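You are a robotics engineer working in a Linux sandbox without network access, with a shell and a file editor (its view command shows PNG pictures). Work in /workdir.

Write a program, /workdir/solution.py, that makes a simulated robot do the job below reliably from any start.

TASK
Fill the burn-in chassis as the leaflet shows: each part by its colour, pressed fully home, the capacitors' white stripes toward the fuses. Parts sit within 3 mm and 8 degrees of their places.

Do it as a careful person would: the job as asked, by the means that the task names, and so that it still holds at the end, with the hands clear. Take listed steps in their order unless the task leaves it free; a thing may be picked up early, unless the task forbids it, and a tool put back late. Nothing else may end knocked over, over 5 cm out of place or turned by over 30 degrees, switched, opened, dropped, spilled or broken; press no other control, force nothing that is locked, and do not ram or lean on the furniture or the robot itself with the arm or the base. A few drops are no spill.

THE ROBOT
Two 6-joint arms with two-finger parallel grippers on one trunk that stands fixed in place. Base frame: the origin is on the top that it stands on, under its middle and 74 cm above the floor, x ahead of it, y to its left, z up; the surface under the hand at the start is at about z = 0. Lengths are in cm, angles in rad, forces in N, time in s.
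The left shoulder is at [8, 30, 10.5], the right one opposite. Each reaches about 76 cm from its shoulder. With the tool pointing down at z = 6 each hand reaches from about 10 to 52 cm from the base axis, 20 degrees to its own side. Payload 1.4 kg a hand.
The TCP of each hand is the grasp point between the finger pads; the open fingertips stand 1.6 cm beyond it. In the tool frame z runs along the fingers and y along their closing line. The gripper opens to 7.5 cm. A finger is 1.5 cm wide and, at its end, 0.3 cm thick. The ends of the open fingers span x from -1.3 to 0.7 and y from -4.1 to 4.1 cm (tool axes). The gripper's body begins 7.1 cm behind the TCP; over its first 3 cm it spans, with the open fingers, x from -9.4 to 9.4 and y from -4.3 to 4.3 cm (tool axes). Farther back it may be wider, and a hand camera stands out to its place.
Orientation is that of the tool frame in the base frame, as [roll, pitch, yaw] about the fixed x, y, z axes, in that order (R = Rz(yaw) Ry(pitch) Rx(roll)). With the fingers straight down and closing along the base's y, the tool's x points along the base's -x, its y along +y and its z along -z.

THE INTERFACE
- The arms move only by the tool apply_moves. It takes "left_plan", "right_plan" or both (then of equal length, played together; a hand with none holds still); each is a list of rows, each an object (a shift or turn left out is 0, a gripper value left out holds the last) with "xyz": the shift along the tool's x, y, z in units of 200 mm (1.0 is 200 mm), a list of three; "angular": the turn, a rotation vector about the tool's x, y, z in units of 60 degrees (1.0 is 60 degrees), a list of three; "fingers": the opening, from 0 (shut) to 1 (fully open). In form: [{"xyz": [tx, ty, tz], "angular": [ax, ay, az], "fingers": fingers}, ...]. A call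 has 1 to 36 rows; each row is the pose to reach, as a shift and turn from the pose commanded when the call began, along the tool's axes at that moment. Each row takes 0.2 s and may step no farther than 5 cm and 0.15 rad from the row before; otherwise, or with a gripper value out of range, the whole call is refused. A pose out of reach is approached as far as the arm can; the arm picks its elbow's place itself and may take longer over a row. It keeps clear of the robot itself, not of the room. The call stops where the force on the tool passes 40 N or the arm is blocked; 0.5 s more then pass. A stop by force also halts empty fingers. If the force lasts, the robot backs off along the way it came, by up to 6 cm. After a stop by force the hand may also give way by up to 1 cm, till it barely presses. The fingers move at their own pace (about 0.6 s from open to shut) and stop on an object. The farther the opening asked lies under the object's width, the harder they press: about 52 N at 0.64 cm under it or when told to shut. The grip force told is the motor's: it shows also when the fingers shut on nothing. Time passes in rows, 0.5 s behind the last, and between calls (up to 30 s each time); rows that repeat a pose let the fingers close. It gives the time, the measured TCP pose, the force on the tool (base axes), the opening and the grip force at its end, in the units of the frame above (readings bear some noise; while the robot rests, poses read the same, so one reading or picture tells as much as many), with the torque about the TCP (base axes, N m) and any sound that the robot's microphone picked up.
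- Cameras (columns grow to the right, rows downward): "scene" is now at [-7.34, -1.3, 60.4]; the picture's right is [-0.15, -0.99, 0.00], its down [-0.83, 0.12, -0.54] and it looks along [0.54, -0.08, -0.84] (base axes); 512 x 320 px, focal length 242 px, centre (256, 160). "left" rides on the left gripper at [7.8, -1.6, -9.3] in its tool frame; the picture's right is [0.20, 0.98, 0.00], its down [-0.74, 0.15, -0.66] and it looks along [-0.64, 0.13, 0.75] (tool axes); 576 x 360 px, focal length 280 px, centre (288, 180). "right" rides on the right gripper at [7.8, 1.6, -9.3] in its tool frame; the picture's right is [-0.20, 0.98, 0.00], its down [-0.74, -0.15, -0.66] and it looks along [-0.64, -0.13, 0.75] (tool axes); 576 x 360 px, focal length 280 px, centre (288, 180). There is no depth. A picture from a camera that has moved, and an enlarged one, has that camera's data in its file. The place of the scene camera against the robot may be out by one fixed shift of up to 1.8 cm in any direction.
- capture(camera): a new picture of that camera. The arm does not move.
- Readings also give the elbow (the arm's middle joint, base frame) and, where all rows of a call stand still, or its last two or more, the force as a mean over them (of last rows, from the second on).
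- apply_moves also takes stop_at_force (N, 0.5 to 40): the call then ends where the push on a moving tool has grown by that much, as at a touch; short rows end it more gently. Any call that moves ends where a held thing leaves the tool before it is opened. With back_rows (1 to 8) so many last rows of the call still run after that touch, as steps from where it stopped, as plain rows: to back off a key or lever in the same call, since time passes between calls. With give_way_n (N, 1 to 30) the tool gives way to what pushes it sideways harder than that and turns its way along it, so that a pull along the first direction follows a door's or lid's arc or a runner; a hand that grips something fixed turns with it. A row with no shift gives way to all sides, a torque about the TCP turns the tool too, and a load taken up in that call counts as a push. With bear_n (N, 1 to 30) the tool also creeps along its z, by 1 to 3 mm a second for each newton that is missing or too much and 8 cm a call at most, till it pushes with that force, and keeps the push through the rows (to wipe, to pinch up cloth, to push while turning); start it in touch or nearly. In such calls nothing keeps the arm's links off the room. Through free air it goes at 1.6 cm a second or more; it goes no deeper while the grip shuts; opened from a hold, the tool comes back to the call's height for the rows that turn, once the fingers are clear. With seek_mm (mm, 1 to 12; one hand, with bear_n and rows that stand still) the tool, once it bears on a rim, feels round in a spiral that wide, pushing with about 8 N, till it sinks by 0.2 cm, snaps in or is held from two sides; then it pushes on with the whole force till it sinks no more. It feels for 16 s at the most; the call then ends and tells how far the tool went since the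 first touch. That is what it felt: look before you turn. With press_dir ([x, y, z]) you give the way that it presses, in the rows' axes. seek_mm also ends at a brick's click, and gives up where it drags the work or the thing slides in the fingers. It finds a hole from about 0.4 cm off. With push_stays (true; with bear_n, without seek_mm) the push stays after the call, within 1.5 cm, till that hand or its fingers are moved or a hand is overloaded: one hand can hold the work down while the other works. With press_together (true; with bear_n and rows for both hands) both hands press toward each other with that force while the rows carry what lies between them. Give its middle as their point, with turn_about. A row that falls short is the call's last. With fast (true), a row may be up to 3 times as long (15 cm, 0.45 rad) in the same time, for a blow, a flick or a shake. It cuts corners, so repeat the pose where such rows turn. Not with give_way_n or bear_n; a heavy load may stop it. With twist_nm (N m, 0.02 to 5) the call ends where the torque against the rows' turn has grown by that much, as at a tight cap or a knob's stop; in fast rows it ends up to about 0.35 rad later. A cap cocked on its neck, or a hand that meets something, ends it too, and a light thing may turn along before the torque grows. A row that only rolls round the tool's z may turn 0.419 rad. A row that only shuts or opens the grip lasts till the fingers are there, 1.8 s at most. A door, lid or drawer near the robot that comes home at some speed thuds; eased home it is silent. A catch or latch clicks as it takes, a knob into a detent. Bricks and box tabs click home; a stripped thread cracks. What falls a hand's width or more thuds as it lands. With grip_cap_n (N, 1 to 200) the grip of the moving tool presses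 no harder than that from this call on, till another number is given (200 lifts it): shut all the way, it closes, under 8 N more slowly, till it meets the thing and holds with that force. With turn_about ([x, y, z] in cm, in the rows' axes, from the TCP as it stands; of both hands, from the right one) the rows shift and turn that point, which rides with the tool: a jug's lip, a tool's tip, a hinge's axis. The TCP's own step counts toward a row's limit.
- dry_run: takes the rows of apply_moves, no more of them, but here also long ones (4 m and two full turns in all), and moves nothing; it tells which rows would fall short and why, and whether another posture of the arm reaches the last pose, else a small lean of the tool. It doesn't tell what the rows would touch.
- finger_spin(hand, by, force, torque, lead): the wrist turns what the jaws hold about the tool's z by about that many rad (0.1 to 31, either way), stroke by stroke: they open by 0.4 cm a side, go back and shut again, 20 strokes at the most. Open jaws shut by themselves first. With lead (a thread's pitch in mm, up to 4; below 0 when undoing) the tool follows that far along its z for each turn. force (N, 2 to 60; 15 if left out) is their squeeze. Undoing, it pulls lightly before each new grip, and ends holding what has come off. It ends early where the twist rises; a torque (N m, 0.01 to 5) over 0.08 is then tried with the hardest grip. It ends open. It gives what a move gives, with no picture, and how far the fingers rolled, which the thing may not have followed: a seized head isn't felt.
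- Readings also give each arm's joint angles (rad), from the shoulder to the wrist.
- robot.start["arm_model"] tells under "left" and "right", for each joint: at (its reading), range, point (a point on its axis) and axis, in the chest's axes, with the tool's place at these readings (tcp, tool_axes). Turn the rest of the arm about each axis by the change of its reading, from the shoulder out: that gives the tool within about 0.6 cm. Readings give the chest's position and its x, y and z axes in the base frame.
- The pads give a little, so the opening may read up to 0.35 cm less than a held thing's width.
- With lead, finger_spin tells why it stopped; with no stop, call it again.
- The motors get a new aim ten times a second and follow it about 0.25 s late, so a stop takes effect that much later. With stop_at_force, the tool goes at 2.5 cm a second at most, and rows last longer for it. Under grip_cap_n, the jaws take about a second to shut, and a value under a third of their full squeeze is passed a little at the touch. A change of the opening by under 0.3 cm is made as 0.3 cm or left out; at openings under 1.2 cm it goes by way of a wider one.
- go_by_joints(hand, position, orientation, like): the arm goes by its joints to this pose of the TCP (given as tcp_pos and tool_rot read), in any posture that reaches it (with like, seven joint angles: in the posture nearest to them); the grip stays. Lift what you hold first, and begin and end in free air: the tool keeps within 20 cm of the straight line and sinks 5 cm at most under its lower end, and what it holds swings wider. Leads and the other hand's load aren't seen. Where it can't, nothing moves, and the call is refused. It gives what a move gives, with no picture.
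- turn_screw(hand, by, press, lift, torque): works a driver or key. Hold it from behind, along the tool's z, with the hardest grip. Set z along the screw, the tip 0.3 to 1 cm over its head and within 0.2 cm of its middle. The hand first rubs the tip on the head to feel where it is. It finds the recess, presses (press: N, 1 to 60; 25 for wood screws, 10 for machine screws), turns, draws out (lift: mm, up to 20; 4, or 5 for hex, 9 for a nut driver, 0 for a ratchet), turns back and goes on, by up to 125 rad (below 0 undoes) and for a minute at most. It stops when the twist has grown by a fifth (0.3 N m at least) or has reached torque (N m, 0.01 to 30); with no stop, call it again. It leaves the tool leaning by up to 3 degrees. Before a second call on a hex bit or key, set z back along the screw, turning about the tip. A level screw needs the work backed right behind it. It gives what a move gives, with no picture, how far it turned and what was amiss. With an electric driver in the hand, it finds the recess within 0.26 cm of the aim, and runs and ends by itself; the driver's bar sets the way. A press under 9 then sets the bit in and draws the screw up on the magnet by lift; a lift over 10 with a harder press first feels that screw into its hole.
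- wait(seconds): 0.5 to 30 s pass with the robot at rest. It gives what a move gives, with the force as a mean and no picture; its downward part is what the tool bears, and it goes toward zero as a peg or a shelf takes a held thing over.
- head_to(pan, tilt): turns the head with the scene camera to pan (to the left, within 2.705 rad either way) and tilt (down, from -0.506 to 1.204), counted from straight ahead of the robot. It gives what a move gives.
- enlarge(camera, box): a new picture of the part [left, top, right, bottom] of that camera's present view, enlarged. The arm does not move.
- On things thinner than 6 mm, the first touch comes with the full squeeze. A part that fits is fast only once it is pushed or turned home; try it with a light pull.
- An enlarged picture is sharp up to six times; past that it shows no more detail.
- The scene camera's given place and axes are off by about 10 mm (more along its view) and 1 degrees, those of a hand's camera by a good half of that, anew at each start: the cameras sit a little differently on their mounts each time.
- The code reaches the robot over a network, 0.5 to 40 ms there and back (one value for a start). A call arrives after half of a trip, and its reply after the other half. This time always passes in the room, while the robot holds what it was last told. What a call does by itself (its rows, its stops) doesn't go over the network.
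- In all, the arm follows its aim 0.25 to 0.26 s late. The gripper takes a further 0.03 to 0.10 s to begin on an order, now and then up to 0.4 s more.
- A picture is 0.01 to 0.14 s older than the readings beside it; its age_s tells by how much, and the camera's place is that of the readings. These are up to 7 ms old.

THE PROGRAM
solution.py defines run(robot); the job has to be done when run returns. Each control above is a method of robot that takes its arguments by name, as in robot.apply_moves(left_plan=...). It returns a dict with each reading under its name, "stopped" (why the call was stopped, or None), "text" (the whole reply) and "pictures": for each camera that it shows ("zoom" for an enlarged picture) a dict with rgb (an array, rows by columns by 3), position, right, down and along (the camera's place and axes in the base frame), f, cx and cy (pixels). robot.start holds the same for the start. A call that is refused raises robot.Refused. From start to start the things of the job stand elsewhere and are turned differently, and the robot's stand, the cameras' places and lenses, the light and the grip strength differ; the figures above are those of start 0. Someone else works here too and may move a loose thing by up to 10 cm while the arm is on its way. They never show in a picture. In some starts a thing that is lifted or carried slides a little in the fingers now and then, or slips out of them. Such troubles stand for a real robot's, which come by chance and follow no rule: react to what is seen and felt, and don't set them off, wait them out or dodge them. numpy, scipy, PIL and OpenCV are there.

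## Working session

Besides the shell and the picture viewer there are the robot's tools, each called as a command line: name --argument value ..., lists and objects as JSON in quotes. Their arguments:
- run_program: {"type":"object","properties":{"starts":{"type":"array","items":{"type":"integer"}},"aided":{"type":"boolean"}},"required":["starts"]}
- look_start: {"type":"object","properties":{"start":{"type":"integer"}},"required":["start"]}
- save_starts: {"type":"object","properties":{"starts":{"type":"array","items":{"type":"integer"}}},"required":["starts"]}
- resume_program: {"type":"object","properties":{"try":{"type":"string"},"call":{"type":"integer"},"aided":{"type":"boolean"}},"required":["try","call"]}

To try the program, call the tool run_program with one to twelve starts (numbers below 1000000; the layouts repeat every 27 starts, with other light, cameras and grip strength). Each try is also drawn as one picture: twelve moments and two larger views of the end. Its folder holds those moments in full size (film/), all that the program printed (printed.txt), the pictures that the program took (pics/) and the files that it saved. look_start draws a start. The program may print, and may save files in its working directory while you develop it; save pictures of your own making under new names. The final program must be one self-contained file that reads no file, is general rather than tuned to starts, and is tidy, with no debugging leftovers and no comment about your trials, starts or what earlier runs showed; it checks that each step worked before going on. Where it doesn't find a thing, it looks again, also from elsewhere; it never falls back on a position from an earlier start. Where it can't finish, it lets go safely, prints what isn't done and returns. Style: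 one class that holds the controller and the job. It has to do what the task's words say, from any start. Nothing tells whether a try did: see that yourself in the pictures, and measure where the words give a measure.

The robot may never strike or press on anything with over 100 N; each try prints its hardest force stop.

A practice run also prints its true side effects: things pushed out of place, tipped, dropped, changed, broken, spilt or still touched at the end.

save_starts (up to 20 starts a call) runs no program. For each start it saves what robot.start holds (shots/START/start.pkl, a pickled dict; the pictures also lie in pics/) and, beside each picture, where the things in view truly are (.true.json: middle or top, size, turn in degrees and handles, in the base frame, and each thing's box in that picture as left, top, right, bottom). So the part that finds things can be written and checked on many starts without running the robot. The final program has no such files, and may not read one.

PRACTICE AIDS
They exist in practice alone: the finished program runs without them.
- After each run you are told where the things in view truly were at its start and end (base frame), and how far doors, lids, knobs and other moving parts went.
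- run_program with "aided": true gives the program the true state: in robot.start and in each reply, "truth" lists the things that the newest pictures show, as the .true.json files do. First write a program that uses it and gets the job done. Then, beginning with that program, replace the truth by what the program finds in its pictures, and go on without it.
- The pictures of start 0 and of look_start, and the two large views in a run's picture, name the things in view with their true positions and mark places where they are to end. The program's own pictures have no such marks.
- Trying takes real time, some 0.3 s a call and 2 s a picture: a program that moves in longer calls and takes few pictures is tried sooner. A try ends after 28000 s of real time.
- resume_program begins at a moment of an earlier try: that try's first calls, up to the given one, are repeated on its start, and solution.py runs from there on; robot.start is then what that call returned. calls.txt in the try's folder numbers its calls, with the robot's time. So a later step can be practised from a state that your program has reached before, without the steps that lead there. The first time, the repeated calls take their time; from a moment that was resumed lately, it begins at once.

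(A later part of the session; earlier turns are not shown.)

```bash
cd /workdir; cat src/70_job.py
```

```text
    # ------------------------------------------------------------ picking up and passing on

    def forget(self, part):
        self.loose = [other for other in self.loose if other is not part]

    def locate(self, arm, part):
        """Bring the record of a loose part up to date by the hand's camera."""
        place = part.pose[:3, 3]
        self.loose = [other for other in self.loose if other is part or other.colour != part.colour
                      or length(other.pose[:3, 3] - place) > 2]
        view = mask_off(self.look(arm, place, 2), self.things(part) + self.screens(arm))
        found = recognise([view, part.view], place, part.colour, self.supports(place, part), self.rng, part.pose)
        if (found is None or self.is_phantom(found)
                or length(found.pose[:3, 3] - place) > (2 if found.shape is part.shape else 1)):
            self.forget(part)
            raise RuntimeError("a part is no longer where it was")
        vars(part).update(vars(found))

    def stand_off(self, arm, tool, back):
        """The angles that keep the tool so far back from a pose, or as far as the arm can."""
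        angles, margins = self.solve(arm, tool @ shift(np.linspace(-back, -3, 8)[:, None] * EZ))
        return angles[np.argmax(margins > 0.03)]

    def close_on(self, arm, part, tool):
        """Slide the open fingers over a part, from just in front of it, and shut them."""
        self.glide(arm, tool, 0.6)
        self.steer(arm, tool, GRASP_TOLERANCE, 1)
        miss = gap(np.eye(4), invert(tool) @ self.tool(arm))[:3]
        grip = squared(part.shape, invert(self.tool(arm)) @ part.pose)
        if abs(miss[1]) > 0.6 or length(miss) > 1.0 or pad_areas(part.shape, grip) < LEAST_AREA:
            raise RuntimeError("the fingers did not get round the part")
        self.set_fingers(arm, 0)
        if abs(arm.width + PAD_GIVE - grip_widths(part.shape, grip)) > 0.4:
            raise RuntimeError("the fingers did not close on the part")
        return Record(**{**vars(part), "pose": grip, "settled": False})

    def grip_view(self, arm, view):
        """A view of the held part, in the tool frame and with what may hide the part masked off."""
        tool = view.pose @ invert(arm.mount)
        fittings = [moved(body, invert(tool)) for body in self.fittings()]
        return mask_off(reframed(view, tool), finger_bodies(arm.width) + fittings)

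    def check_grip(self, arm, weight=1.0):
        """Look whether the part is between the fingers, and how it sits there."""
        part = arm.held
        view = self.look(arm, (self.tool(arm) @ part.pose)[:3, 3], 1.8)
        fit = fit_held(self.grip_view(arm, view), part, arm.width, self.rng, weight)
        if fit.share < 0.45 - 0.15 * fit.shown or fit.shown < (0.08 if fit.share > 0.8 else 0.2):
            raise RuntimeError("the part is not seen in the fingers")
        part.pose, part.settled = fit.pose, part.settled or fit.share > 0.8

    def lift(self, arm):
        """Raise the held part straight up. One that sticks is pulled ever harder, then steadily till it creeps out.

        The chassis would come along with a hard pull, so a part on it gets only light ones.
        """
        start = self.tool(arm)
        harder = [(16, 2)] if self.on_chassis(start @ arm.held.pose) else [(24, 2)] + [(32, 30)] * 16
        self.withdraw(arm, 2.5 * EZ)
        for force, rows in [(8, 2), (16, 2)] + harder:
            if self.tool(arm)[2, 3] - start[2, 3] > 1.1 + force / 30:
                return
            self.press(arm, arm.held.pose[:3, 3], -force, rows=rows)
        arm.held = None
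        raise RuntimeError("the part is stuck")

    def pick(self, plan):
        """Look at the part from close by, take hold of it and lift it."""
        arm, part = plan.arm, plan.part
        kind, tight = (part.shape, part.colour), plan.tight
        self.park(self.other(arm))
        for _ in range(3):
            looked = plan.tool
            self.travel(arm, self.stand_off(arm, looked, entry(part.shape, plan.grip) + 3), plan.opening + 1)
            self.locate(arm, part)
            plan = self.plan_pick([arm], [part], plan.socket, looked)
            if plan is None or plan.tight > tight or part.shape is not kind[0] or part.colour != kind[1]:
                raise RuntimeError("the part does not lie as it seemed to")
            if length(gap(looked, plan.tool) * (1, 1, 1, 4, 4, 4)) < 2.5:
                break
        else:
            raise RuntimeError("the part looks different from each side")
        self.set_fingers(arm, plan.opening)
        before = plan.tool @ shift(-(entry(part.shape, plan.grip) + 0.5) * EZ)
        self.glide(arm, before)
        self.steer(arm, before, GRASP_TOLERANCE)
        bodies = self.things(part) + self.screens(arm)
        if not still_there(mask_off(self.look(arm, part.pose[:3, 3], 1.6), bodies), part):
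            self.forget(part)
            raise RuntimeError("a part is no longer where it was")
        arm.held = self.close_on(arm, part, plan.tool)
        arm.held.tries = 0
        self.forget(part)
        self.lift(arm)
        self.check_grip(arm)
        if pad_areas(part.shape, arm.held.pose) < LEAST_AREA:
            self.glide(arm, plan.tool, 0.5)
            self.release(arm, -4 * plan.tool[:3, 2])
            raise RuntimeError("the grip on the part is too weak")

    def push(self, plan):
        """Slide a part that lies too close to something into the open, and look where it has got to."""
        arm, part = plan.arm, plan.part
        self.park(self.other(arm))
        self.travel(arm, self.solve(arm, shift((6 - plan.dip) * EZ) @ plan.tool)[0], 0)
        self.locate(arm, part)
        plan = self.plan_push([arm], [part])
        if plan is None:
            raise RuntimeError("the part does not lie as it seemed to")
        self.travel(arm, self.solve(arm, shift((4.5 - plan.dip) * EZ) @ plan.tool)[0], plan.opening)
        self.strokes.append(Record(place=part.pose[:3, 3], way=plan.way, dip=plan.dip))
        self.glide(arm, plan.tool, 0.5)
        self.steer(arm, plan.tool, GRASP_TOLERANCE, 1)
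        if length(gap(plan.tool, self.tool(arm))[:3]) > 0.6:
            raise RuntimeError("the fingers did not get to the part")
        self.forget(part)
        down = np.outer(np.arange(0, plan.dip, 0.4), -EZ)
        along = np.linspace(0, plan.way, int(length(plan.way) / 0.4) + 2) - plan.dip * EZ
        self.drive(arm, self.solve(arm, shift(np.r_[down, along][1:]) @ plan.tool)[0])
        self.withdraw(arm, 5 * EZ - unit(plan.way) * (not plan.dip), 1.0)
        self.survey()

    def find_offered(self, taker):
        """The pose of the part in the other hand, set right by this hand's camera if that sees it well."""
        giver = self.other(taker)
        part, pose = giver.held, self.tool(giver) @ giver.held.pose
        hands = [moved(body, self.tool(arm)) for arm in self.arms for body in hand_bodies(arm.width, [])]
        fit = fit_offered(mask_off(self.look(taker, pose[:3, 3], 1.8), hands), part, pose, self.rng)
        if fit.matched < 15 or fit.share < 0.5:
            return pose
        part.votes = part.votes + fit.votes
        return fit.pose

    def hand_over(self, giver, costs):
        """Pass the part to the other hand, by the cheapest of its grips that can be had."""
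        taker, shape = self.other(giver), giver.held.shape
        self.park(taker)
        holding, grip = self.plan_meeting(giver, costs)
        self.travel(giver, holding)
        self.check_grip(giver)
        if hand_room(shape, giver.held.pose[None], grip[None])[0, 0] < 0.1:
            raise RuntimeError("the part has slid in the fingers")
        pose = self.tool(giver) @ giver.held.pose
        self.travel(taker, self.stand_off(taker, pose @ invert(grip), 7), grip_widths(shape, grip) + 1.0)
        pose = self.find_offered(taker)
        before = pose @ invert(grip) @ shift(-(entry(shape, grip) + 0.4) * EZ)
        self.glide(taker, before)
        self.steer(taker, before, GRASP_TOLERANCE)
        offered = Record(**{**vars(giver.held), "pose": pose})
        taker.held, giver.held = self.close_on(taker, offered, pose @ invert(grip)), None
        self.release(giver, -self.tool(giver)[:3, 2] * BACK_OFF)
        self.check_grip(taker)
        self.park(giver)

    def release(self, arm, way):
        """Open the fingers a little and take them away."""
        arm.held = None
        self.relax(arm)
        self.set_fingers(arm, arm.width + 0.8)
        self.withdraw(arm, way, 0.7)

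    def put_down(self, arm):
        """Lay the held part down on a free place."""
        self.park(self.other(arm))
        tool = self.plan_rest(arm)
        self.travel(arm, self.solve(arm, shift(3 * EZ) @ tool)[0])
        self.glide(arm, tool, 0.5)
        self.release(arm, 4 * EZ)

    # ------------------------------------------------------------ seating

    def sight_chassis(self, arm):
        """A view from a hand over the chassis, set in its true place by the sockets."""
        view = self.look(arm)
        if not self.align(arm, view):
            raise RuntimeError("the sockets are not seen")
        return view

    def sight_pins(self, arm, bias):
        """The true pose of the tool, and that of the pins' tips in its frame."""
        view, part = self.sight_chassis(arm), arm.held
        fit = refine_held(self.grip_view(arm, view), part, part.pose)
        if fit.share < GOOD_SHARE or apart(part.shape, fit.pose, part.pose) > 0.2:
            self.check_grip(arm, 0)
        else:
            part.pose = fit.pose
        return view.pose @ invert(arm.mount), shift(bias) @ part.pose @ shift(part.shape.tips.mean(0))

    def line_up(self, arm, touch, bias):
        """Hold the pins over their holes, so that lowering the arm from its shoulder takes their tips to this pose."""
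        pins = arm.held.shape.tips * (1, 1, 0)
        for allowed in np.linspace(0.05, 0.12, 7):
            tool, tips = self.sight_pins(arm, bias)
            drift = self.tool(arm) @ invert(tool)
            height = (tool @ tips)[2, 3] - SOCKET_TOP
            landing = invert(drift) @ self.tool(arm, arm.angles + self.sinking(arm, arm.angles, tips, height)) @ tips
            miss = length((carry(landing, pins) - carry(touch, pins))[:, :2]).max()
            askew = length(gap(landing, touch)[3:]) > 0.7 * allowed and allowed < 0.09
            if miss < allowed and height < HOVER + 0.5 and not askew:
                break
            angles, margin = self.solve(arm, drift @ touch @ invert(tips))
            if margin < -0.03:
                raise RuntimeError("the socket is out of reach with this grip")
            goal = self.tool(arm, angles - self.sinking(arm, angles, tips, HOVER)) @ tips
            step = self.best_step(arm, tips, goal, SEAT_TOLERANCE, 0.1 if askew else 1)
            if abs(step).max() < 0.002:
                break
            self.drive(arm, np.linspace(arm.angles, arm.angles + step, 4)[1:])
            self.relax(arm)
        return tips, height

    def try_pins(self, arm, tips, bias, force):
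        """Press the pins down; gives how deep they are then seen to be in the socket."""
        self.press(arm, tips[:3, 3], force)
        tool, tips = self.sight_pins(arm, bias)
        return SOCKET_TOP - (tool @ tips)[2, 3]

    def enter(self, arm, socket):
        """Get the pins into their holes, trying a little to each side if need be."""
        bias, across = np.zeros(3), self.tool(arm)[:3, 1] * (1, 1, 0)
        for aside in np.array(FEELERS) @ [np.cross(across, EZ), across]:
            touch = shift(aside) @ self.home(socket) @ shift(arm.held.shape.half[2] * EZ)
            tips, height = self.line_up(arm, touch, bias)
            self.sink(arm, tips, height + 0.7, 8)
            for force in ENTERING_FORCES:
                depth = self.try_pins(arm, tips, bias, force)
                if depth > 0.3:
                    return
                low = self.tool(arm)[2, 3]
                self.sink(arm, tips, -HOVER, 3)
                self.relax(arm)
                if self.tool(arm)[2, 3] > low + HOVER / 3:
                    break  # else the holes may be holding the pins back
            # The pins stood on the socket, which tells how far they are from the camera.
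            sight = tips[:3, 3] - arm.mount[:3, 3]
            bias = (bias + sight * depth / (self.tool(arm)[2, :3] @ sight)).clip(-0.25, 0.25)
        raise RuntimeError("the pins do not find their holes")

    def seat(self, arm, socket):
        """Push the held part into the socket and let go of it."""
        part, kind = arm.held, KINDS[arm.held.shape.name]
        self.park(self.other(arm))
        for height in (2.0, 0.4):
            costs = self.direct_costs(arm, part, part.pose[None], socket)[:, 0]
            if costs.min() >= NEVER:
                raise RuntimeError("the part cannot be seated with this grip")
            part.pose = part.pose @ twins(part.shape)[costs.argmin()]
            tool = shift((kind.pin + HOVER + height) * EZ) @ self.home(socket) @ invert(part.pose)
            self.travel(arm, self.solve(arm, tool)[0])
            if height > 1:
                self.sight_chassis(arm)
                self.check_grip(arm)
        self.anchor(arm)
        self.enter(arm, socket)
        self.press(arm, carry(part.pose, part.shape.tips).mean(0), *SEATING_FORCES)
        part.tries, self.placed[socket] = 0, part
        lowest = carry(self.tool(arm), finger_points(arm.width))[:, 2].min()
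        self.release(arm, (SOCKET_TOP + 2 * kind.half[2] + kind.pin + 0.4 - lowest) * EZ)

    def inspect(self, arm, socket):
        """Look how the part stands in the socket; gives the hand's true pose."""
        view, part = self.sight_chassis(arm), self.placed[socket]
        tool = view.pose @ invert(arm.mount)
        view = mask_off(view, self.fittings(part) + [moved(body, tool) for body in finger_bodies(arm.width)])
        pose = fit_seated(view, part, self.home(socket))
        if pose is None:
            if part.tries > 1:
                del self.placed[socket]
            raise RuntimeError("the part does not stand in its socket")
        part.view, part.pose = view, pose
        return tool

    def press_top(self, plan, socket, tool):
        """Press on the top of the part in the socket, toward the side that stands higher.

        The farther it has to go, the less hard: should it give at once, the hand follows with a blow.
        """
        arm, part = plan.arm, self.placed[socket]
        higher = (part.pose[2, :3] / 0.07).clip(-1, 1) * 0.55 * part.shape.half * (1, 1, 0)
        goal = self.tool(arm) @ invert(tool) @ self.home(socket) @ shift(higher) @ invert(plan.grip)
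        over = shift((proudness(part) + 0.4) * EZ) @ goal
        self.glide(arm, over, 0.5)
        self.steer(arm, over, GRASP_TOLERANCE)
        self.glide(arm, shift(-0.2 * EZ) @ goal, 0.25)
        self.press(arm, plan.point, *np.minimum(PRESSING_FORCES, 47 - 19 * min(proudness(part), 1.7)))
        self.glide(arm, shift(1.5 * EZ) @ goal, 0.5)

    def press_home(self, socket):
        """Press the part in the socket home with the shut fingertips, and look whether it is.

        One that had far to go may have jammed at a slant, so it is done only after a look from another side.
        """
        part = self.placed[socket]
        plan = min((self.plan_press(arm, socket) for arm in self.arms), key=lambda plan: plan.cost)
        arm, part.tries = plan.arm, part.tries + 1
        if plan.cost >= NEVER:
            raise RuntimeError("no hand can press on the part")
        self.park(self.other(arm))
        if arm.opening > 0:
            self.set_fingers(arm, 0)
        if arm.width > 0.3:
            raise RuntimeError("the fingers are not clear of the part")
        self.travel(arm, plan.raised)
        tool = self.inspect(arm, socket)
        doubtful = proudness(part) > 0.45 and part.tries < 3
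        for allowed in (0.24, 0.3):
            self.press_top(plan, socket, tool)
            tool = self.inspect(arm, socket)
            if proudness(part) < allowed:
                return doubtful or self.done.add(socket)
        if part.tries > 2:
            self.loose.append(self.placed.pop(socket))
        raise RuntimeError("the part does not go home")

    # ------------------------------------------------------------ the job

    def deliver(self, arm, socket):
        """Pass the held part from hand to hand until it can be seated, ever less choosily, and seat it."""
        for passes in range(5):
            part, grip = arm.held, arm.held.pose[None]
            onward = self.indirect_costs(arm, part, grip, socket)[0]
            if self.direct_costs(arm, part, grip, socket).min() < min(onward.min() + 0.7 * passes, NEVER):
                return self.seat(arm, socket)
            if onward.min() >= NEVER:
                break
            self.hand_over(arm, onward + max(passes + part.tries - 1, 0) * self.rng.random(len(onward)))
            arm = self.other(arm)
        self.put_down(arm)
        raise RuntimeError("no grip was found that seats the part")

    def on_chassis(self, pose):
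        return (abs((invert(self.chassis) @ pose)[:2, 3]) < CHASSIS_HALF).all()

    def choose(self, socket):
        """Plan to pick up a part for the socket, or to push one clear; every third try goes the other way."""
        spares = [part for part in self.loose if self.belongs(part, socket)]
        strays = [part for part in spares if self.on_chassis(part.pose) and self.visits(part) < 3]
        plan = self.plan_pick(self.arms, strays, socket) or self.plan_pick(self.arms, spares, socket)
        if plan is None:
            return self.plan_push(self.arms, spares)
        if plan.tight != (self.visits(plan.part) % 3 == 2):
            return self.plan_push(self.arms, [plan.part]) or plan
        return plan

    def search(self, socket):
        """Plan how to get at a part for the socket; where that fails, look again, from ever more places."""
        stops = [None, None] + [part.pose[:3, 3] for part in self.loose if part.colour == self.wanted[socket]]
        for i, place in enumerate(stops + list(TOUR)):
            if i == 1:
                self.survey()
            if place is not None:
                self.look_closer(place)
            if socket in self.placed:
                return None
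            if plan := self.choose(socket):
                return plan
        self.setbacks[socket] += 3
        raise RuntimeError(f"no part for {socket} is found within reach")

    def look_closer(self, place):
        """Look at a place on the table with a hand's camera."""
        self.loose = [part for part in self.loose if length(part.pose[:3, 3] - place) > 1]
        for arm in sorted(self.arms, key=lambda arm: arm.side * place[1]):
            self.park(self.other(arm))
            sights = self.sights(arm, place, 18, 28, 3.5)
            if len(sights):
                eyes = (self.tool(arm, sights) @ arm.mount)[:, :3, 3]
                hidden = hidden_share(self.things(), eyes, place + drum(1.5, [0.3], 6))
                self.travel(arm, sights[np.argmin(length(sights - arm.angles) + 5 * hidden)])
                return self.collect(arm, self.look(arm))

    def back_off(self, arm):
        """Get a hand into free air: parked if it is empty, else where its camera sees the part well."""
        def cramped():
            return self.headroom(arm, arm.angles[None], self.obstacles(arm), arm.width)[0] < 1.5

        if arm.width < 0.6:
            arm.held = None
        if arm.held is None:
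            if arm.opening < 0.5:
                self.set_fingers(arm, arm.width + 1.0)
            for _ in range(2):
                if cramped():
                    self.withdraw(arm, -3.5 * self.tool(arm)[:3, 2])
            return self.park(arm)
        if cramped():
            self.lift(arm)
        sights = self.sights(arm, np.array([-12, -10 * arm.side, 0]), 22, 30, 3)
        if len(sights):
            self.travel(arm, sights[np.argmin(length(sights - arm.angles))])

    def attempt(self, step, *arguments):
        """Take a step; gives whether it went without a setback."""
        try:
            step(*arguments)
        except (RuntimeError, ValueError, self.robot.Refused) as setback:
            print("Setback:", setback)
            return False
        return True

    def insist(self, step, *arguments):
        """Take a step that the job cannot do without, up to three times."""
        if not any(self.attempt(step, *arguments) for _ in range(3)):
            raise RuntimeError("the job cannot be begun")

    def holder(self):
        return next((arm for arm in self.arms if arm.held), None)

    def recover(self):
        """After a setback, free both hands and look round, only at the chassis if the part is still held."""
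        for arm in sorted(self.arms, key=lambda arm: arm.held is not None):
            self.attempt(self.back_off, arm)
        self.attempt(self.check_chassis if self.holder() else self.survey)

    def advance(self, socket):
        """Do what comes next for the socket: fetch a part, bring the one that is held, or press it home."""
        if arm := self.holder():
            arm.held.tries += 1
            if arm.held.tries > 3 or socket in self.placed or not self.belongs(arm.held, socket):
                self.put_down(arm)
                return self.survey()
            self.check_grip(arm)
        elif socket not in self.placed and (plan := self.search(socket)):
            self.visited.append(plan.part.pose[:3, 3])
            self.setbacks[socket] += plan.step == self.push
            plan.step(plan)
        if self.holder():
            self.deliver(self.holder(), socket)
        if socket in self.placed:
            self.press_home(socket)

    def next_socket(self):
        """The socket to work on: one of the first step that is not done, or None."""
        left = [socket for socket in SOCKETS if socket not in self.done and self.setbacks[socket] < PATIENCE]
        arm = self.holder()
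        return min(left, default=None, key=lambda socket: (
            list(KINDS).index(SOCKETS[socket][0]), not (arm and self.belongs(arm.held, socket)),
            (socket in self.placed) == bool(arm), self.setbacks[socket] // 4))

    def fill(self):
        """Fill the sockets in the order of the leaflet's steps."""
        while (socket := self.next_socket()) is not None:
            if not self.attempt(self.advance, socket):
                self.setbacks[socket] += 1
                self.recover()

    def prepare(self):
        """Find the chassis, the leaflet and the parts, and learn where the hands truly are."""
        for arm in self.arms:
            self.anchor(arm)
        for arm in self.arms:
            self.insist(self.park, arm)
        for step in (self.find_chassis, self.read_leaflet, self.survey):
            self.insist(step)
        for arm, step in product(self.arms, (self.find_mount, self.calibrate, self.park)):
            self.insist(step, arm)

    def work(self):
        """Do the job, look it over, and leave with the hands empty and clear."""
        if self.attempt(self.prepare):
            self.fill()
            self.attempt(self.survey)
            self.fill()
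        for arm in self.arms:
            if arm.held:
                self.attempt(self.put_down, arm)
            self.attempt(self.park, arm)
        missing = [socket for socket in SOCKETS if socket not in self.done]
        print("Not done: " + ", ".join(missing) if missing else "All parts are home.")
```

```bash
cd /workdir; sed -n '/def pick_options/,/def plan_meeting/p' src/60_plan.py | head -190; sed -n 1,45p src/40_plan.py; sed -n 280,309p src/30_vision.py; grep -n "leaflet\|printed" src/50_ctl.py src/55_cal.py src/60_plan.py
```

```text
    def pick_options(self, arm, part):
        """The best ways for the arm to take hold of a loose part, with the slack of the open fingers."""
        shape, loose = part.shape, self.loose_bodies(part)
        walls = self.furniture() + self.fittings() + self.frame(arm)
        grips = pick_grips(shape)
        grips = grips[(part.pose @ invert(grips))[:, 2, 2] < -0.35]
        tools = part.pose @ invert(grips)
        angles, margins = self.solve(arm, np.array([tools, tools @ shift(-4.5 * EZ), shift(2 * EZ) @ tools]))
        keep = np.flatnonzero(margins.min(0) > 0.03)
        keep = keep[finger_room(shape, grips[keep], tools[keep], GROUND, 0.4) > -0.03]
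        if not len(keep):
            return None
        grips, tools, angles, margins = grips[keep], tools[keep], angles[:, keep], margins.min(0)[keep]
        slacks, risks = np.array([0.3, 0.5, 0.8]), []
        for slack in slacks:
            room = np.minimum(finger_room(shape, grips, tools, walls, slack), slack)
            crowd = finger_room(shape, grips, tools, loose, slack)
            grounded = finger_room(shape, grips, tools, GROUND, slack, 0.25) < -0.06
            risks.append(1.5 * ramp(room, 0.7, 0) ** 2 + 6 * np.maximum(-room, 0) + NEVER * (room < -0.3)
                         + 2 * ramp(crowd, 0.4, -0.6) ** 2 + grounded)
        bulk = distance(GROUND + walls + loose, carry(tools, bulk_points([arm.side]))).min(-1)
        folded = np.minimum(own_room(arm.chain, angles[0]), own_room(arm.chain, angles[1]))
        slacks, risks = slacks[np.argmin(risks, 0)], np.min(risks, 0) + grip_costs(shape, grips)
        costs = (risks + 0.6 * (1 + tools[:, 2, 2]) + 0.5 * ramp(margins, 0.15, 0.03) ** 2
                 + 0.6 * abs(tools[:, 2, 1]) + 0.5 * ramp(bulk, 2, 0.5) + NEVER * ((bulk < 0.5) | (folded < 0.5))
                 + self.approach_costs(arm, part, angles[1]))
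        chosen = []
        for i in np.argsort(costs)[:np.sum(costs < NEVER)]:
            if len(chosen) < 36 and all(abs(gap(tools[i], tools[chosen])) @ (1, 1, 0.2, 3, 3, 3) > 0.6):
                chosen.append(i)
        return chosen and Record(grips=grips[chosen], slacks=slacks[chosen], costs=costs[chosen], risks=risks[chosen])

    def plan_pick(self, arms, parts, socket, near=None):
        """The cheapest way to get one of the parts into the socket, starting near a pose if given."""
        best = Record(cost=NEVER)
        for arm, part in product(arms, parts):
            options = self.pick_options(arm, part)
            if not options:
                continue
            tools, tight = part.pose @ invert(options.grips), options.risks > TIGHT
            costs = options.costs + 3 * tight + self.visits(part) * self.rng.normal(0.7, 0.1, len(tools))
            if near is not None:
                costs = costs + 0.4 * ramp(length(gap(near, tools)[:, 3:]), 0.1, 0.7)
            onward = self.direct_costs(arm, part, options.grips, socket).min(0)
            if costs.min() + 1 < min(best.cost, (costs + onward).min()):
                onward = np.minimum(onward, self.indirect_costs(arm, part, options.grips, socket).min(1))
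                onward = onward.clip(max=RELAYING)
            i = np.argmin(costs + onward)
            if costs[i] + onward[i] < best.cost:
                opening = grip_widths(part.shape, options.grips[i]) + 2 * options.slacks[i]
                best = Record(cost=costs[i] + onward[i], step=self.pick, arm=arm, part=part, socket=socket,
                              tool=tools[i], grip=options.grips[i], opening=opening, tight=tight[i])
        return best if best.cost < NEVER else None

    def remoteness(self, arm, places):
        """How far each place on the table is outside the range in which the arm works well; at 1 it barely does."""
        radius = length((carry(invert(arm.base), places) - arm.chain.points[0])[:, :2])
        return 3 * ramp(radius, 42, 78) + ramp(radius, 25, 15)

    def push_options(self, part):
        """The best few shifts that slide a loose part into the open, and their costs."""
        bodies = self.furniture() + self.fittings() + self.loose_bodies(part)
        points = carry(part.pose, np.r_[part.shape.probes, part.shape.tips])
        heading, reach = grid(spread(np.pi, 0.1), (2, 3.5, 5, 7, 9, 11.5, 14)).T
        ways = about(EZ, heading)[..., 0] * reach[:, None]
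        tracks, ends = points + ways[:, None, None] * np.linspace(0, 1, 12)[:, None, None], part.pose[:3, 3] + ways
        room, ground = distance(bodies, tracks, 1.5), distance(GROUND, tracks, 1.5)
        scraping = np.max([min(each[0, 0].min(), 0) - each.min((1, 2)) for each in (room, ground)], 0)
        brink = abs((abs(ends[:, :2] - BOARD.centre) - BOARD.half).max(1))
        rolling = length(np.cross(unit(ways), part.pose[:3, 2])) * (part.shape.name == "capacitor")
        askew = abs(np.sin(2 * (heading - np.arctan2(part.pose[1, 2], part.pose[0, 2]))))
        costs = (2.5 * ramp(room[:, -1].min(1), 1.4, 0) + 5 * ramp(room[:, -1], 1.4, 0).mean(1) + 0.06 * reach
                 + 4 * np.maximum(scraping, 0) + rolling ** 2 + 0.4 * ramp(askew, 0.2, 1) + 0.8 * ramp(brink, 3.5, 1.5)
                 + 6 * np.min([self.remoteness(arm, ends) for arm in self.arms], 0)
                 + NEVER * ((scraping > 0.25) | (room[0, 0].min() < -0.4) | (points[:, 2].min() > 1.5)))
        best = np.argsort(costs)[:min(np.sum(costs < NEVER), 60)]
        return zip(ways[best], costs[best])

    def push_spins(self, arm, place, way, forked):
        """How the tool may be turned to slide a part this way; shut fingers may also lean outward to reach far."""
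        yaw, lean = grid(np.arange(0, 24, 12 if forked else 1) * np.pi / 12, (-0.5, -0.25, 0, 0.25, 0.5)).T
        spins = about(EZ, yaw + np.arctan2(way[1], way[0])) @ about(EY, lean) @ DOWN
        if forked or self.remoteness(arm, [place])[0] < 0.3:
            return spins
        across = unit(np.cross(place - carry(arm.base, arm.chain.points)[0], EZ))
        return np.concatenate([spins] + [about(across, outward) @ spins[lean == 0] for outward in (0.3, 0.55, 0.8)])

    def push_stroke(self, arm, part, way, forked, by_top):
        """The best way for the arm to slide a part so far: pushing it from behind, or drawing it by its top.

        The fingertips are shut or, more steadily, forked.
        """
        points, place = np.concatenate([body.points for body in part_bodies(part)]), part.pose[:3, 3]
        opening = forked * max(0.4 * np.ptp(points @ np.cross(EZ, unit(way))), 1.2)
        if by_top:
            start, dip = place * (1, 1, 0) + (points[:, 2].max() + 0.55) * EZ, DRAWING_DIP
        else:
            behind = ((points - place) @ unit(way)).min() - 1.1
            start, dip = (place + behind * unit(way)) * (1, 1, 0) + (points[:, 2].min() + 0.55) * EZ, 0
        tools = rigid(self.push_spins(arm, place, way, forked), start) @ shift(-TIP * EZ)
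        stops = np.r_[[(5 - dip) * EZ], np.linspace(0, way + (0.6 + dip / 2) * unit(way), 2 + int(length(way) / 2.5))]
        angles, margins = self.solve(arm, shift(stops - by_top * 0.55 * EZ)[:, None] @ tools)
        fine = (margins.min(0) > 0.05) & (abs(angles[0] - angles[-1]).max(1) < 1)
        if not fine.any():
            return Record(cost=NEVER)
        tools, angles = tools[fine], angles[:, fine]
        room = self.headroom(arm, np.concatenate(angles[1:]), self.things(part) + self.frame(arm), opening)
        room = room.reshape(-1, len(tools)).min(0)
        if not by_top:
            room = np.minimum(room, distance(part_bodies(part), carry(tools, finger_points(opening))).min(1))
        costs = (2 * (1 + tools[:, 2, 2]) + 2 * ramp(room, 0.45, 0) ** 2 + self.approach_costs(arm, part, angles[0])
                 + self.visits(part) * self.rng.normal(0.7, 0.1, len(tools)) + NEVER * (room < 0.05))
        return Record(cost=costs.min(), step=self.push, arm=arm, part=part, tool=tools[costs.argmin()],
                      way=stops[-1], opening=opening, dip=dip)

    def plan_push(self, arms, parts):
        """The best way to slide one of the parts into the open; what has been tried in vain costs more."""
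        best = Record(cost=NEVER)
        for part in parts:
            tried = [stroke for stroke in self.strokes if length(stroke.place - part.pose[:3, 3]) < 1]
            for (way, cost), arm, forked, by_top in product(self.push_options(part), arms, (1, 0), (0, 1)):
                cost += (not forked) * 0.15 * length(way) + by_top * BY_TOP * (1 + (part.shape.name == "capacitor"))
                cost += 2 * sum(unit(way) @ unit(each.way) > 0.8 and bool(each.dip) == by_top for each in tried)
                if cost < best.cost:
                    plan = self.push_stroke(arm, part, way, forked, by_top)
                    plan.cost += cost
                    best = plan if plan.cost < best.cost else best
        return best if best.cost < NEVER else None

    def plan_rest(self, arm):
        """The pose of the tool that lays its part on the kit board, in the open and as flat as the grip allows."""
        part, bodies = arm.held, self.obstacles(arm)[len(GROUND):]
        extent = np.r_[np.subtract(BOARD.half, 3), 0]
        places = np.r_[BOARD.centre, BOARD_TOP] + self.rng.uniform(-1, 1, (6000, 3)) * extent
        places = places[distance(bodies, places + EZ) > 2.5]
        yaw, lean = self.rng.uniform((-np.pi, -1), (np.pi, 1), (len(places), 2)).T
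        spins = about(EZ, yaw) @ about(EY, lean) @ DOWN
        points = np.concatenate([finger_points(arm.width), OUTPOSTS] + [body.points for body in part_bodies(part)])
        tools = rigid(spins, places - spins @ part.pose[:3, 3] * (1, 1, 0))
        tools[:, 2, 3] += 0.1 - (spins[:, 2] @ points.T).min(1)
        angles, margins = self.solve(arm, np.array([tools, shift(3 * EZ) @ tools]))
        poses = tools @ part.pose
        rolling = abs(poses[:, 1, 2]) * (part.shape.name == "capacitor")  # toward the board's near edge
        room = self.headroom(arm, angles[0], bodies, arm.width + 1)
        costs = (2 * poses[:, 2, 3] + 0.03 * length(places) + 3 * ramp(room, 3, 0.8) ** 2 + rolling
                 + 3 * self.remoteness(arm, places) + NEVER * ((margins.min(0) < 0.05) | (room < 0.8)))
        if costs.min() >= NEVER:
            raise RuntimeError("there is no free place for the part")
        return tools[costs.argmin()]

    def arms_apart(self, arm, angles, others):
        """How far each arm's links stay from the other arm, at each pair of this arm's angles and the other's."""
        limbs, hands = [], []
        for each, q in ((arm, angles), (self.other(arm), others)):
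            tools = self.tool(each, q)
            limbs.append(self.limb_lines(each, tools).reshape(len(q), -1, 3))
            hands.append(carry(tools, OUTPOSTS))
        pairs = (limbs[0], limbs[1], 2 * LIMB), (limbs[0], hands[1], LIMB), (limbs[1], hands[0], LIMB)
        return np.min([length(a[:, None] - b[:, :, None]).min((1, 2)) - radius for a, b, radius in pairs], 0)

    def plan_meeting(self, giver, costs):


# ---------------------------------------------------------------- grips: poses of a part in the tool frame

PAD = grid(np.arange(-2.6, 0.7, 0.15), [0], np.arange(TIP - 0.075, -0.7, -0.15))
PAD = PAD[PAD[:, 0] > np.interp(-PAD[:, 2], -FINGER[:, 0], FINGER[:, 1])]
FIRM_AREA = 0.55  # the least area of a pad on a part that is planned for
LEAST_AREA = 0.2  # and the least that will do
PAD_GIVE = 0.08  # by how much the opening reads less than a held part's width
HOVER = 0.6  # how high the pins are lined up over their holes
# Where the pins are tried in turn, beside their holes as seen: along the pads, and from pad to pad.
FEELERS = [(0, 0), (0, 0), (0.13, 0), (-0.13, 0), (0, 0.1), (0, -0.1), (0.24, 0), (-0.24, 0)]
BACK_OFF = 4.5  # how far a hand draws back from a part that it has passed on
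# The forces that the joints are asked for, their friction included: to get the pins into their
# holes, to push the part in while it is held, and to press on its top.
ENTERING_FORCES = (16, 26)
SEATING_FORCES = (21, 27, 33)
PRESSING_FORCES = (22, 36)
DRAWING_DIP = 1.4  # how far the fingertips are aimed down from just over a part, to draw it along
BY_TOP = 2.5  # the cost of drawing a part by its top; twice that if it is round
PATIENCE = 30  # setbacks after which a socket is given up
TIGHT = 1.3  # the risk from which a part is pushed into the open before it is picked up
RELAYING = 12.0  # the cost of laying a part down in the open to take it anew
NEVER = 99.0  # the cost of what cannot be done
GRASP_TOLERANCE = np.array([0.08, 0.08, 0.1, 0.03, 0.03, 0.03])
SEAT_TOLERANCE = np.array([0.02, 0.02, 0.12, 0.018, 0.018, 0.018])


def grip_set(shape, leans, rolls, spots, depths):
    """Grips with the fingertips so deep beyond a spot on the part's axis; angles in degrees."""
    lean, roll, spot, depth = grid(leans, rolls, spots, depths).T
    return (rigid(about(EY, np.radians(lean)), (TIP - depth)[:, None] * EZ)
            @ rigid(about(EZ, np.radians(roll)), -spot[:, None] * shape.half[2] * EZ))


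def pick_grips(shape):
    rolls = range(0, 360, 15 if shape.name == "capacitor" else 90)
    grips = grip_set(shape, range(0, 360, 15), rolls, (-0.45, 0, 0.45), (0, 0.15, 0.3, 0.5, 0.8))
    return grips[pad_areas(shape, grips) > FIRM_AREA]


def passing_grips(shape):
    """The grips with which a hand may take a part from the other."""
    rolls = range(0, 360, 30 if shape.name == "capacitor" else 90)
    grips = np.r_[grip_set(shape, (-36, -18, 0, 18, 36), rolls, [-1], (1.15, 1.7)),
def clearance(shape, poses, bodies):
    return distance(bodies, carry(poses, shape.probes), 1.5).min(-1)


def plausibility(shape, poses, bodies):
    """How well loose parts in these poses would rest among the bodies; 0 is best."""
    points = carry(poses, np.r_[shape.probes, shape.tips])
    room = distance(bodies, points, 1.5)
    sunk = np.maximum(-room[:, :len(shape.probes)].min(1) - 0.15, -points[..., 2].min(1) - 0.15)
    spans = (points - poses[:, None, :3, 3]) @ drum(1, [0], 8).T - 4 * np.maximum(room - 0.15, 0)[..., None]
    toppling = -spans.max(1).min(1)
    upright = abs(poses[:, 2, :3])
    lean = np.sqrt(np.maximum(1 - upright.max(1) ** 2, 0))
    if shape.name == "capacitor":
        lean = np.minimum(upright[:, 2], length(upright[:, :2]))
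    return -0.6 * np.maximum(sunk, 0) - 0.12 * toppling.clip(0, 3) - 0.04 * ramp(lean, 0.05, 0.25)


def witness(view, shape, colour, pose):
    """What a view has to say on a part near this pose."""
    scale = view.f / project(view, pose[:3, 3])[1]
    return Record(view=view, shape=shape, area=shape.area * scale ** 2, maps=evidence(view, shape, colour, scale))


def rate(seen, poses, fine=False):
    """How well each of the poses agrees with a witness; about 1 for a clear match."""
    skin = seen.shape.fine if fine else seen.shape.coarse
    return agreement(seen.view, seen.maps, seen.shape, skin, poses) / seen.area


src/50_ctl.py:25:        self.leaflet, self.printed = [], []
src/50_ctl.py:219:        return self.leaflet + self.seated(without)
src/55_cal.py:143:    def read_leaflet(self):
src/55_cal.py:144:        """Find the leaflet and read from it which colour goes into each socket."""
src/55_cal.py:146:            for _, sheet in leaflet_panels(self.look(self.head, (20, y, 6), zoom)):
src/55_cal.py:148:                for quad, sheet in leaflet_panels(view):
src/55_cal.py:151:                        self.leaflet, self.printed = [solid(carry(sheet, LEAFLET))], [solid(carry(sheet, PRINTED))]
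src/55_cal.py:153:        raise RuntimeError("the leaflet could not be read")
src/55_cal.py:205:            spots = coloured_spots(view, self.printed + self.seated() + self.loose_bodies() + screens)
```

View /workdir/runs/053_start159/film.png

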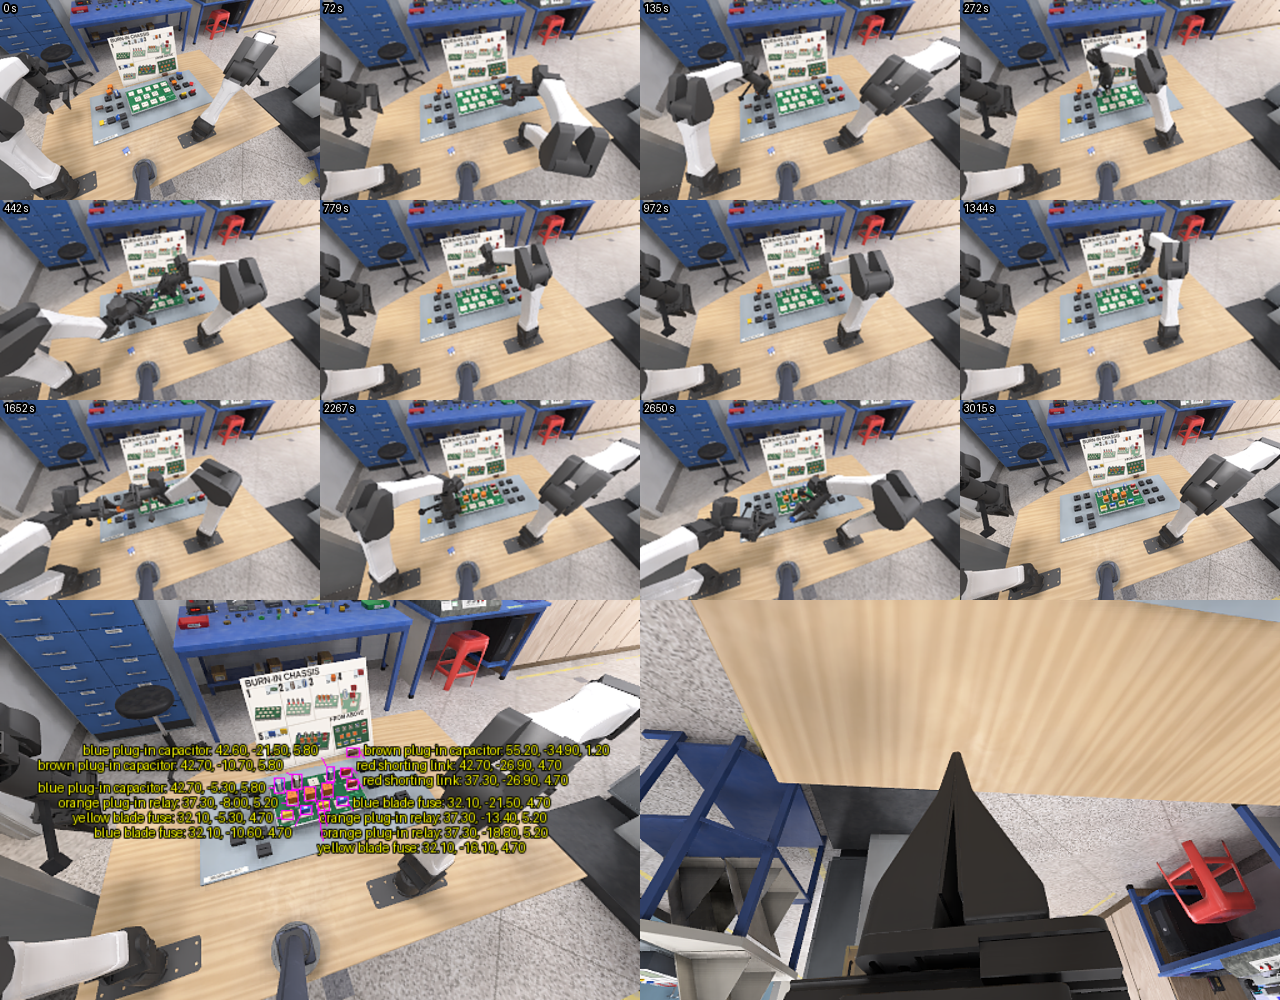

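```bash
cd /workdir; cat dev/lib.py; ls -d runs/*_start{24,51,78,105,132,159}; for r in $(ls -d runs/*_start{24,51,132} 2>/dev/null); do echo $r; grep -E "brown|\*\* (All|Not)" $r/out.txt 2>/dev/null | cut -c1-170 | head -14; done; sed -n '/def look(/,/def find_mount/p' src/55_cal.py; sed -n 200,235p src/50_ctl.py
```

```text
import glob,sys,pickle,time
sys.path.insert(0,'/workdir/dev')
open('/tmp/all.py','w').write(''.join(open(_f).read() for _f in sorted(glob.glob('/workdir/src/*.py')))); exec(compile(open('/tmp/all.py').read(),'/tmp/all.py','exec'))
from data import pics
from mont import mont
np.set_printoptions(suppress=True,linewidth=200,precision=2)
def overlay(view,shape,pose,img=None,col=(255,0,255),k=1):
    if img is None: img=cv2.resize((view.rgb[...,::-1]*255).clip(0,255).astype(np.uint8),None,fx=k,fy=k,interpolation=cv2.INTER_CUBIC)
    P,n=outline(view,shape,pose); uv,z=project(view,P)
    if len(uv):
        vis=z<lookup(view.depth,uv[None])[0]+.3
        for p,v in zip((uv+.5)*k-.5,vis): cv2.circle(img,tuple(int(x) for x in (p*8).round()),6,col if v else (120,120,120),-1,cv2.LINE_AA,3)
    if shape.name!='chassis':
        kd=KINDS[shape.name]
        for x,y,_,_ in kd.pins:
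            a=(project(view,carry(pose,[[x,y,kd.half[2]],[x,y,kd.half[2]+kd.pin]]))[0]+.5)*k-.5; cv2.line(img,*[tuple(int(t) for t in (p*8).round()) for p in a],(0,255,0),1,cv2.LINE_AA,3)
    return img
def wire(view,bodies,img,k=1,col=(0,255,255)):
    for b in bodies:
        P=b.points; on=np.abs(P@b.planes[:,:3].T+b.planes[:,3])<2e-3
        for i in range(len(P)):
            for j in range(i):
                if (on[i]&on[j]).sum()>=2:
                    uv,z=project(view,P[[i,j]])
                    if z.min()>1: cv2.line(img,*[tuple(int(t) for t in ((p+.5)*k-.5).round().clip(-9999,9999)) for p in uv],col,1,cv2.LINE_AA)
    return img
def readT(s,h): return rigid(Rotation.from_euler('xyz',s[h+'_tool_rot']).as_matrix(),s[h+'_tcp_pos'])
def bgr(p,k=1): return cv2.resize(p['rgb'][...,::-1].copy(),None,fx=k,fy=k,interpolation=cv2.INTER_CUBIC)
def load(path,robot=None):
    j=ChassisFiller.__new__(ChassisFiller); j.__dict__.update(pickle.load(open('/workdir/runs/'+path,'rb'))); j.robot=robot; return j
import json
from mont import picfile
def oldview(run,n,pose,gains):
    f=picfile(run,n); p=json.load(open(f[:-4]+'.json')); p['rgb']=cv2.imread(f)[...,::-1]
    if 'f' not in p: print(p.keys())
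    return make_view(p,pose,gains)
def G(lean,roll,at): return rigid(about(EY,np.radians(lean))@about(EZ,np.radians(roll)),at)
def gd(g): return 'lean%4.0f roll%4.0f at %s'%(np.degrees(np.arctan2(g[0,2],g[2,2])),np.degrees(np.arctan2(g[1,0],g[1,1])),g[:3,3])
exec(open('/workdir/dev/store.py').read())
runs/022_start24
runs/036_start24
runs/045_start132
runs/053_start159
runs/054_start159
runs/022_start24
runs/036_start24
runs/045_start132
[ 129  179.0] PICK C2 left brown [ 3.71 30.44  1.95] cost 2.32  lean -90 roll -60 at [0.89 0.   1.3 ] tilt 5 open 3.5
[ 131  183.4]   located brown capacitor [ 3.6  30.53  2.11] [-0.03 -1.   -0.02] m 0.80 err [0.09 0.01 0.  ]
[ 194  267.8] PUSH right brown [ 16.04 -16.4    1.7 ] [-0.7  -5.56  0.  ] cost 8.29 open 0.0
[ 196  273.5]   located brown capacitor [ 15.81 -16.08   2.03] [-0.   -1.    0.03] m 0.66 err [0.11 0.09 0.15]
[ 209  296.8] PUSH right brown [16.07 -8.15  1.63] [-0.06 -2.6   0.  ] cost 8.71 open 0.0
[ 212  308.0]   located brown capacitor [15.8  -8.24  1.74] [-0.01 -1.   -0.04] m 0.90 err [ 0.1  -0.27 -0.08]
[ 226  325.7] PICK C3 right brown [ 15.77 -10.04   2.12] cost 4.55  lean  75 roll -60 at [0.  0.  1.6] tilt 28 open 3.1
[ 228  333.7]   located brown capacitor [ 15.93 -10.04   2.08] [-0.01 -1.    0.01] m 0.89 err [0.12 0.03 0.38]
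[1457 2153.4] ** All parts are home.
    def look(self, eye, target=None, zoom=1.0):
        """A view from the head or a hand, enlarged around the target if there is one."""
        if target is None:
            return make_view(self.robot.capture(camera=eye.name)["pictures"][eye.name], self.camera(eye), eye.gains)
        size = np.array(eye.lens["rgb"].shape[1::-1])
        local = carry(invert(self.camera(eye)), [target])[0]
        pixel = (eye.lens["cx"], eye.lens["cy"]) + eye.lens["f"] * local[:2] / max(local[2], 1)
        corner = np.clip(pixel - size / zoom / 2, 0, size - size / zoom)
        reply = self.robot.enlarge(camera=eye.name, box=np.r_[corner, corner + size / zoom].tolist())
        return make_view(reply["pictures"]["zoom"], self.camera(eye), eye.gains)

    def arm_bodies(self):
        return [body for arm in self.arms for body in self.hand(arm) + self.limbs(arm)]

    def screens(self, eye):
        """The robot's bodies that can hide things from this camera."""
        if eye is self.head:
            return self.arm_bodies()
        own = finger_bodies(eye.width) + (part_bodies(eye.held) if eye.held else [])
        other = self.other(eye)
        return [moved(body, self.tool(eye)) for body in own] + self.hand(other) + self.limbs(other)

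    def sights(self, arm, target, near, far, room):
        """Angles at which the hand's camera looks at the target, with so much room around the arm."""
        back = unit(self.rng.normal(size=(900, 3)) * (0.5, 0.5, 0.2) + EZ)
        right = unit(np.cross(back, self.rng.normal(size=back.shape)))
        cameras = rigid(np.stack([right, np.cross(right, back), -back], -1),
                        target + back * self.rng.uniform(near, far, (len(back), 1)))
        angles, margins = self.solve(arm, cameras @ invert(arm.mount))
        angles = angles[margins > 0.1][:150]
        return angles[self.headroom(arm, angles, self.obstacles(arm)) > room] if len(angles) else angles

    def set_errors(self, errors):
        """Apply errors of the robot's stand and of each arm's joints, base and tool to the model.

        Whatever the offsets of the joints, the tool is where it is read to be in the first posture.
        """
        errors = errors * ERROR_SIZES
        for arm, (offsets, base, tip) in zip(self.arms, errors[6:].reshape(2, 3, 6)):
            arm.offsets, arm.tip = offsets, nudge(np.eye(4), tip)
            arm.drift = (arm.chain.tool - forward(arm.chain, offsets)[0])[:3, 3]
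            arm.base = nudge(np.eye(4), errors[:6]) @ self.stand @ nudge(np.eye(4), base)

    def learn(self, arm, camera):
        """Refit the model of the arms, given that this hand's camera is now at this pose."""
        def misses(errors):
            self.set_errors(errors)
            found = [errors]
            for arm in self.arms:
                if arm.sightings:
                    angles, poses = map(np.array, zip(*arm.sightings))
                    miss = gap(poses, self.tool(arm, angles)) / (0.06, 0.06, 0.06, 0.004, 0.004, 0.004)
                    found.append((miss / (1 + (miss / 3) ** 2) ** 0.25).ravel())
            return np.concatenate(found)

        arm.sightings = [(angles, pose) for angles, pose in arm.sightings if length(angles - arm.angles) > 0.1]
        arm.sightings.append((arm.angles, camera @ invert(arm.mount)))
        self.errors = least_squares(misses, self.errors, max_nfev=12).x
        self.set_errors(self.errors)

    def find_mount(self, arm):
    def limbs(self, arm, angles=None):
        return [limb_body(line) for line in self.limb_lines(arm, self.tool(arm, angles))]

    def frame(self, arm):
        """What stands still around the robot itself."""
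        return [moved(body, arm.base) for body in (TRUNK, AISLE)]

    def home(self, socket):
        return self.chassis @ home_pose(socket)

    def loose_bodies(self, without=None):
        return [body for part in self.loose if part is not without for body in part_bodies(part)]

    def seated(self, without=None):
        """The bodies of the parts in their sockets."""
        return [moved(part.shape.body, self.home(socket))
                for socket, part in self.placed.items() if part is not without]

    def fittings(self, without=None):
        return self.leaflet + self.seated(without)

    def furniture(self):
        """What stands on the kit board, besides the parts."""
        return HOLDER_BODIES + [moved(body, self.chassis) for body in CHASSIS_BODIES]

    def things(self, without=None):
        """The table and all that is on it, if need be without one part."""
        if self.chassis is None:
            return []
        return GROUND + self.furniture() + self.fittings(without) + self.loose_bodies(without)

    def obstacles(self, arm):
        other = self.other(arm)
        return self.things() + self.frame(arm) + self.hand(other) + self.limbs(other)

    def room_among(self, arm, angles, bodies, width):ls: cannot access 'runs/*_start51': No such file or directory
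ls: cannot access 'runs/*_start78': No such file or directory
ls: cannot access 'runs/*_start105': No such file or directory
```

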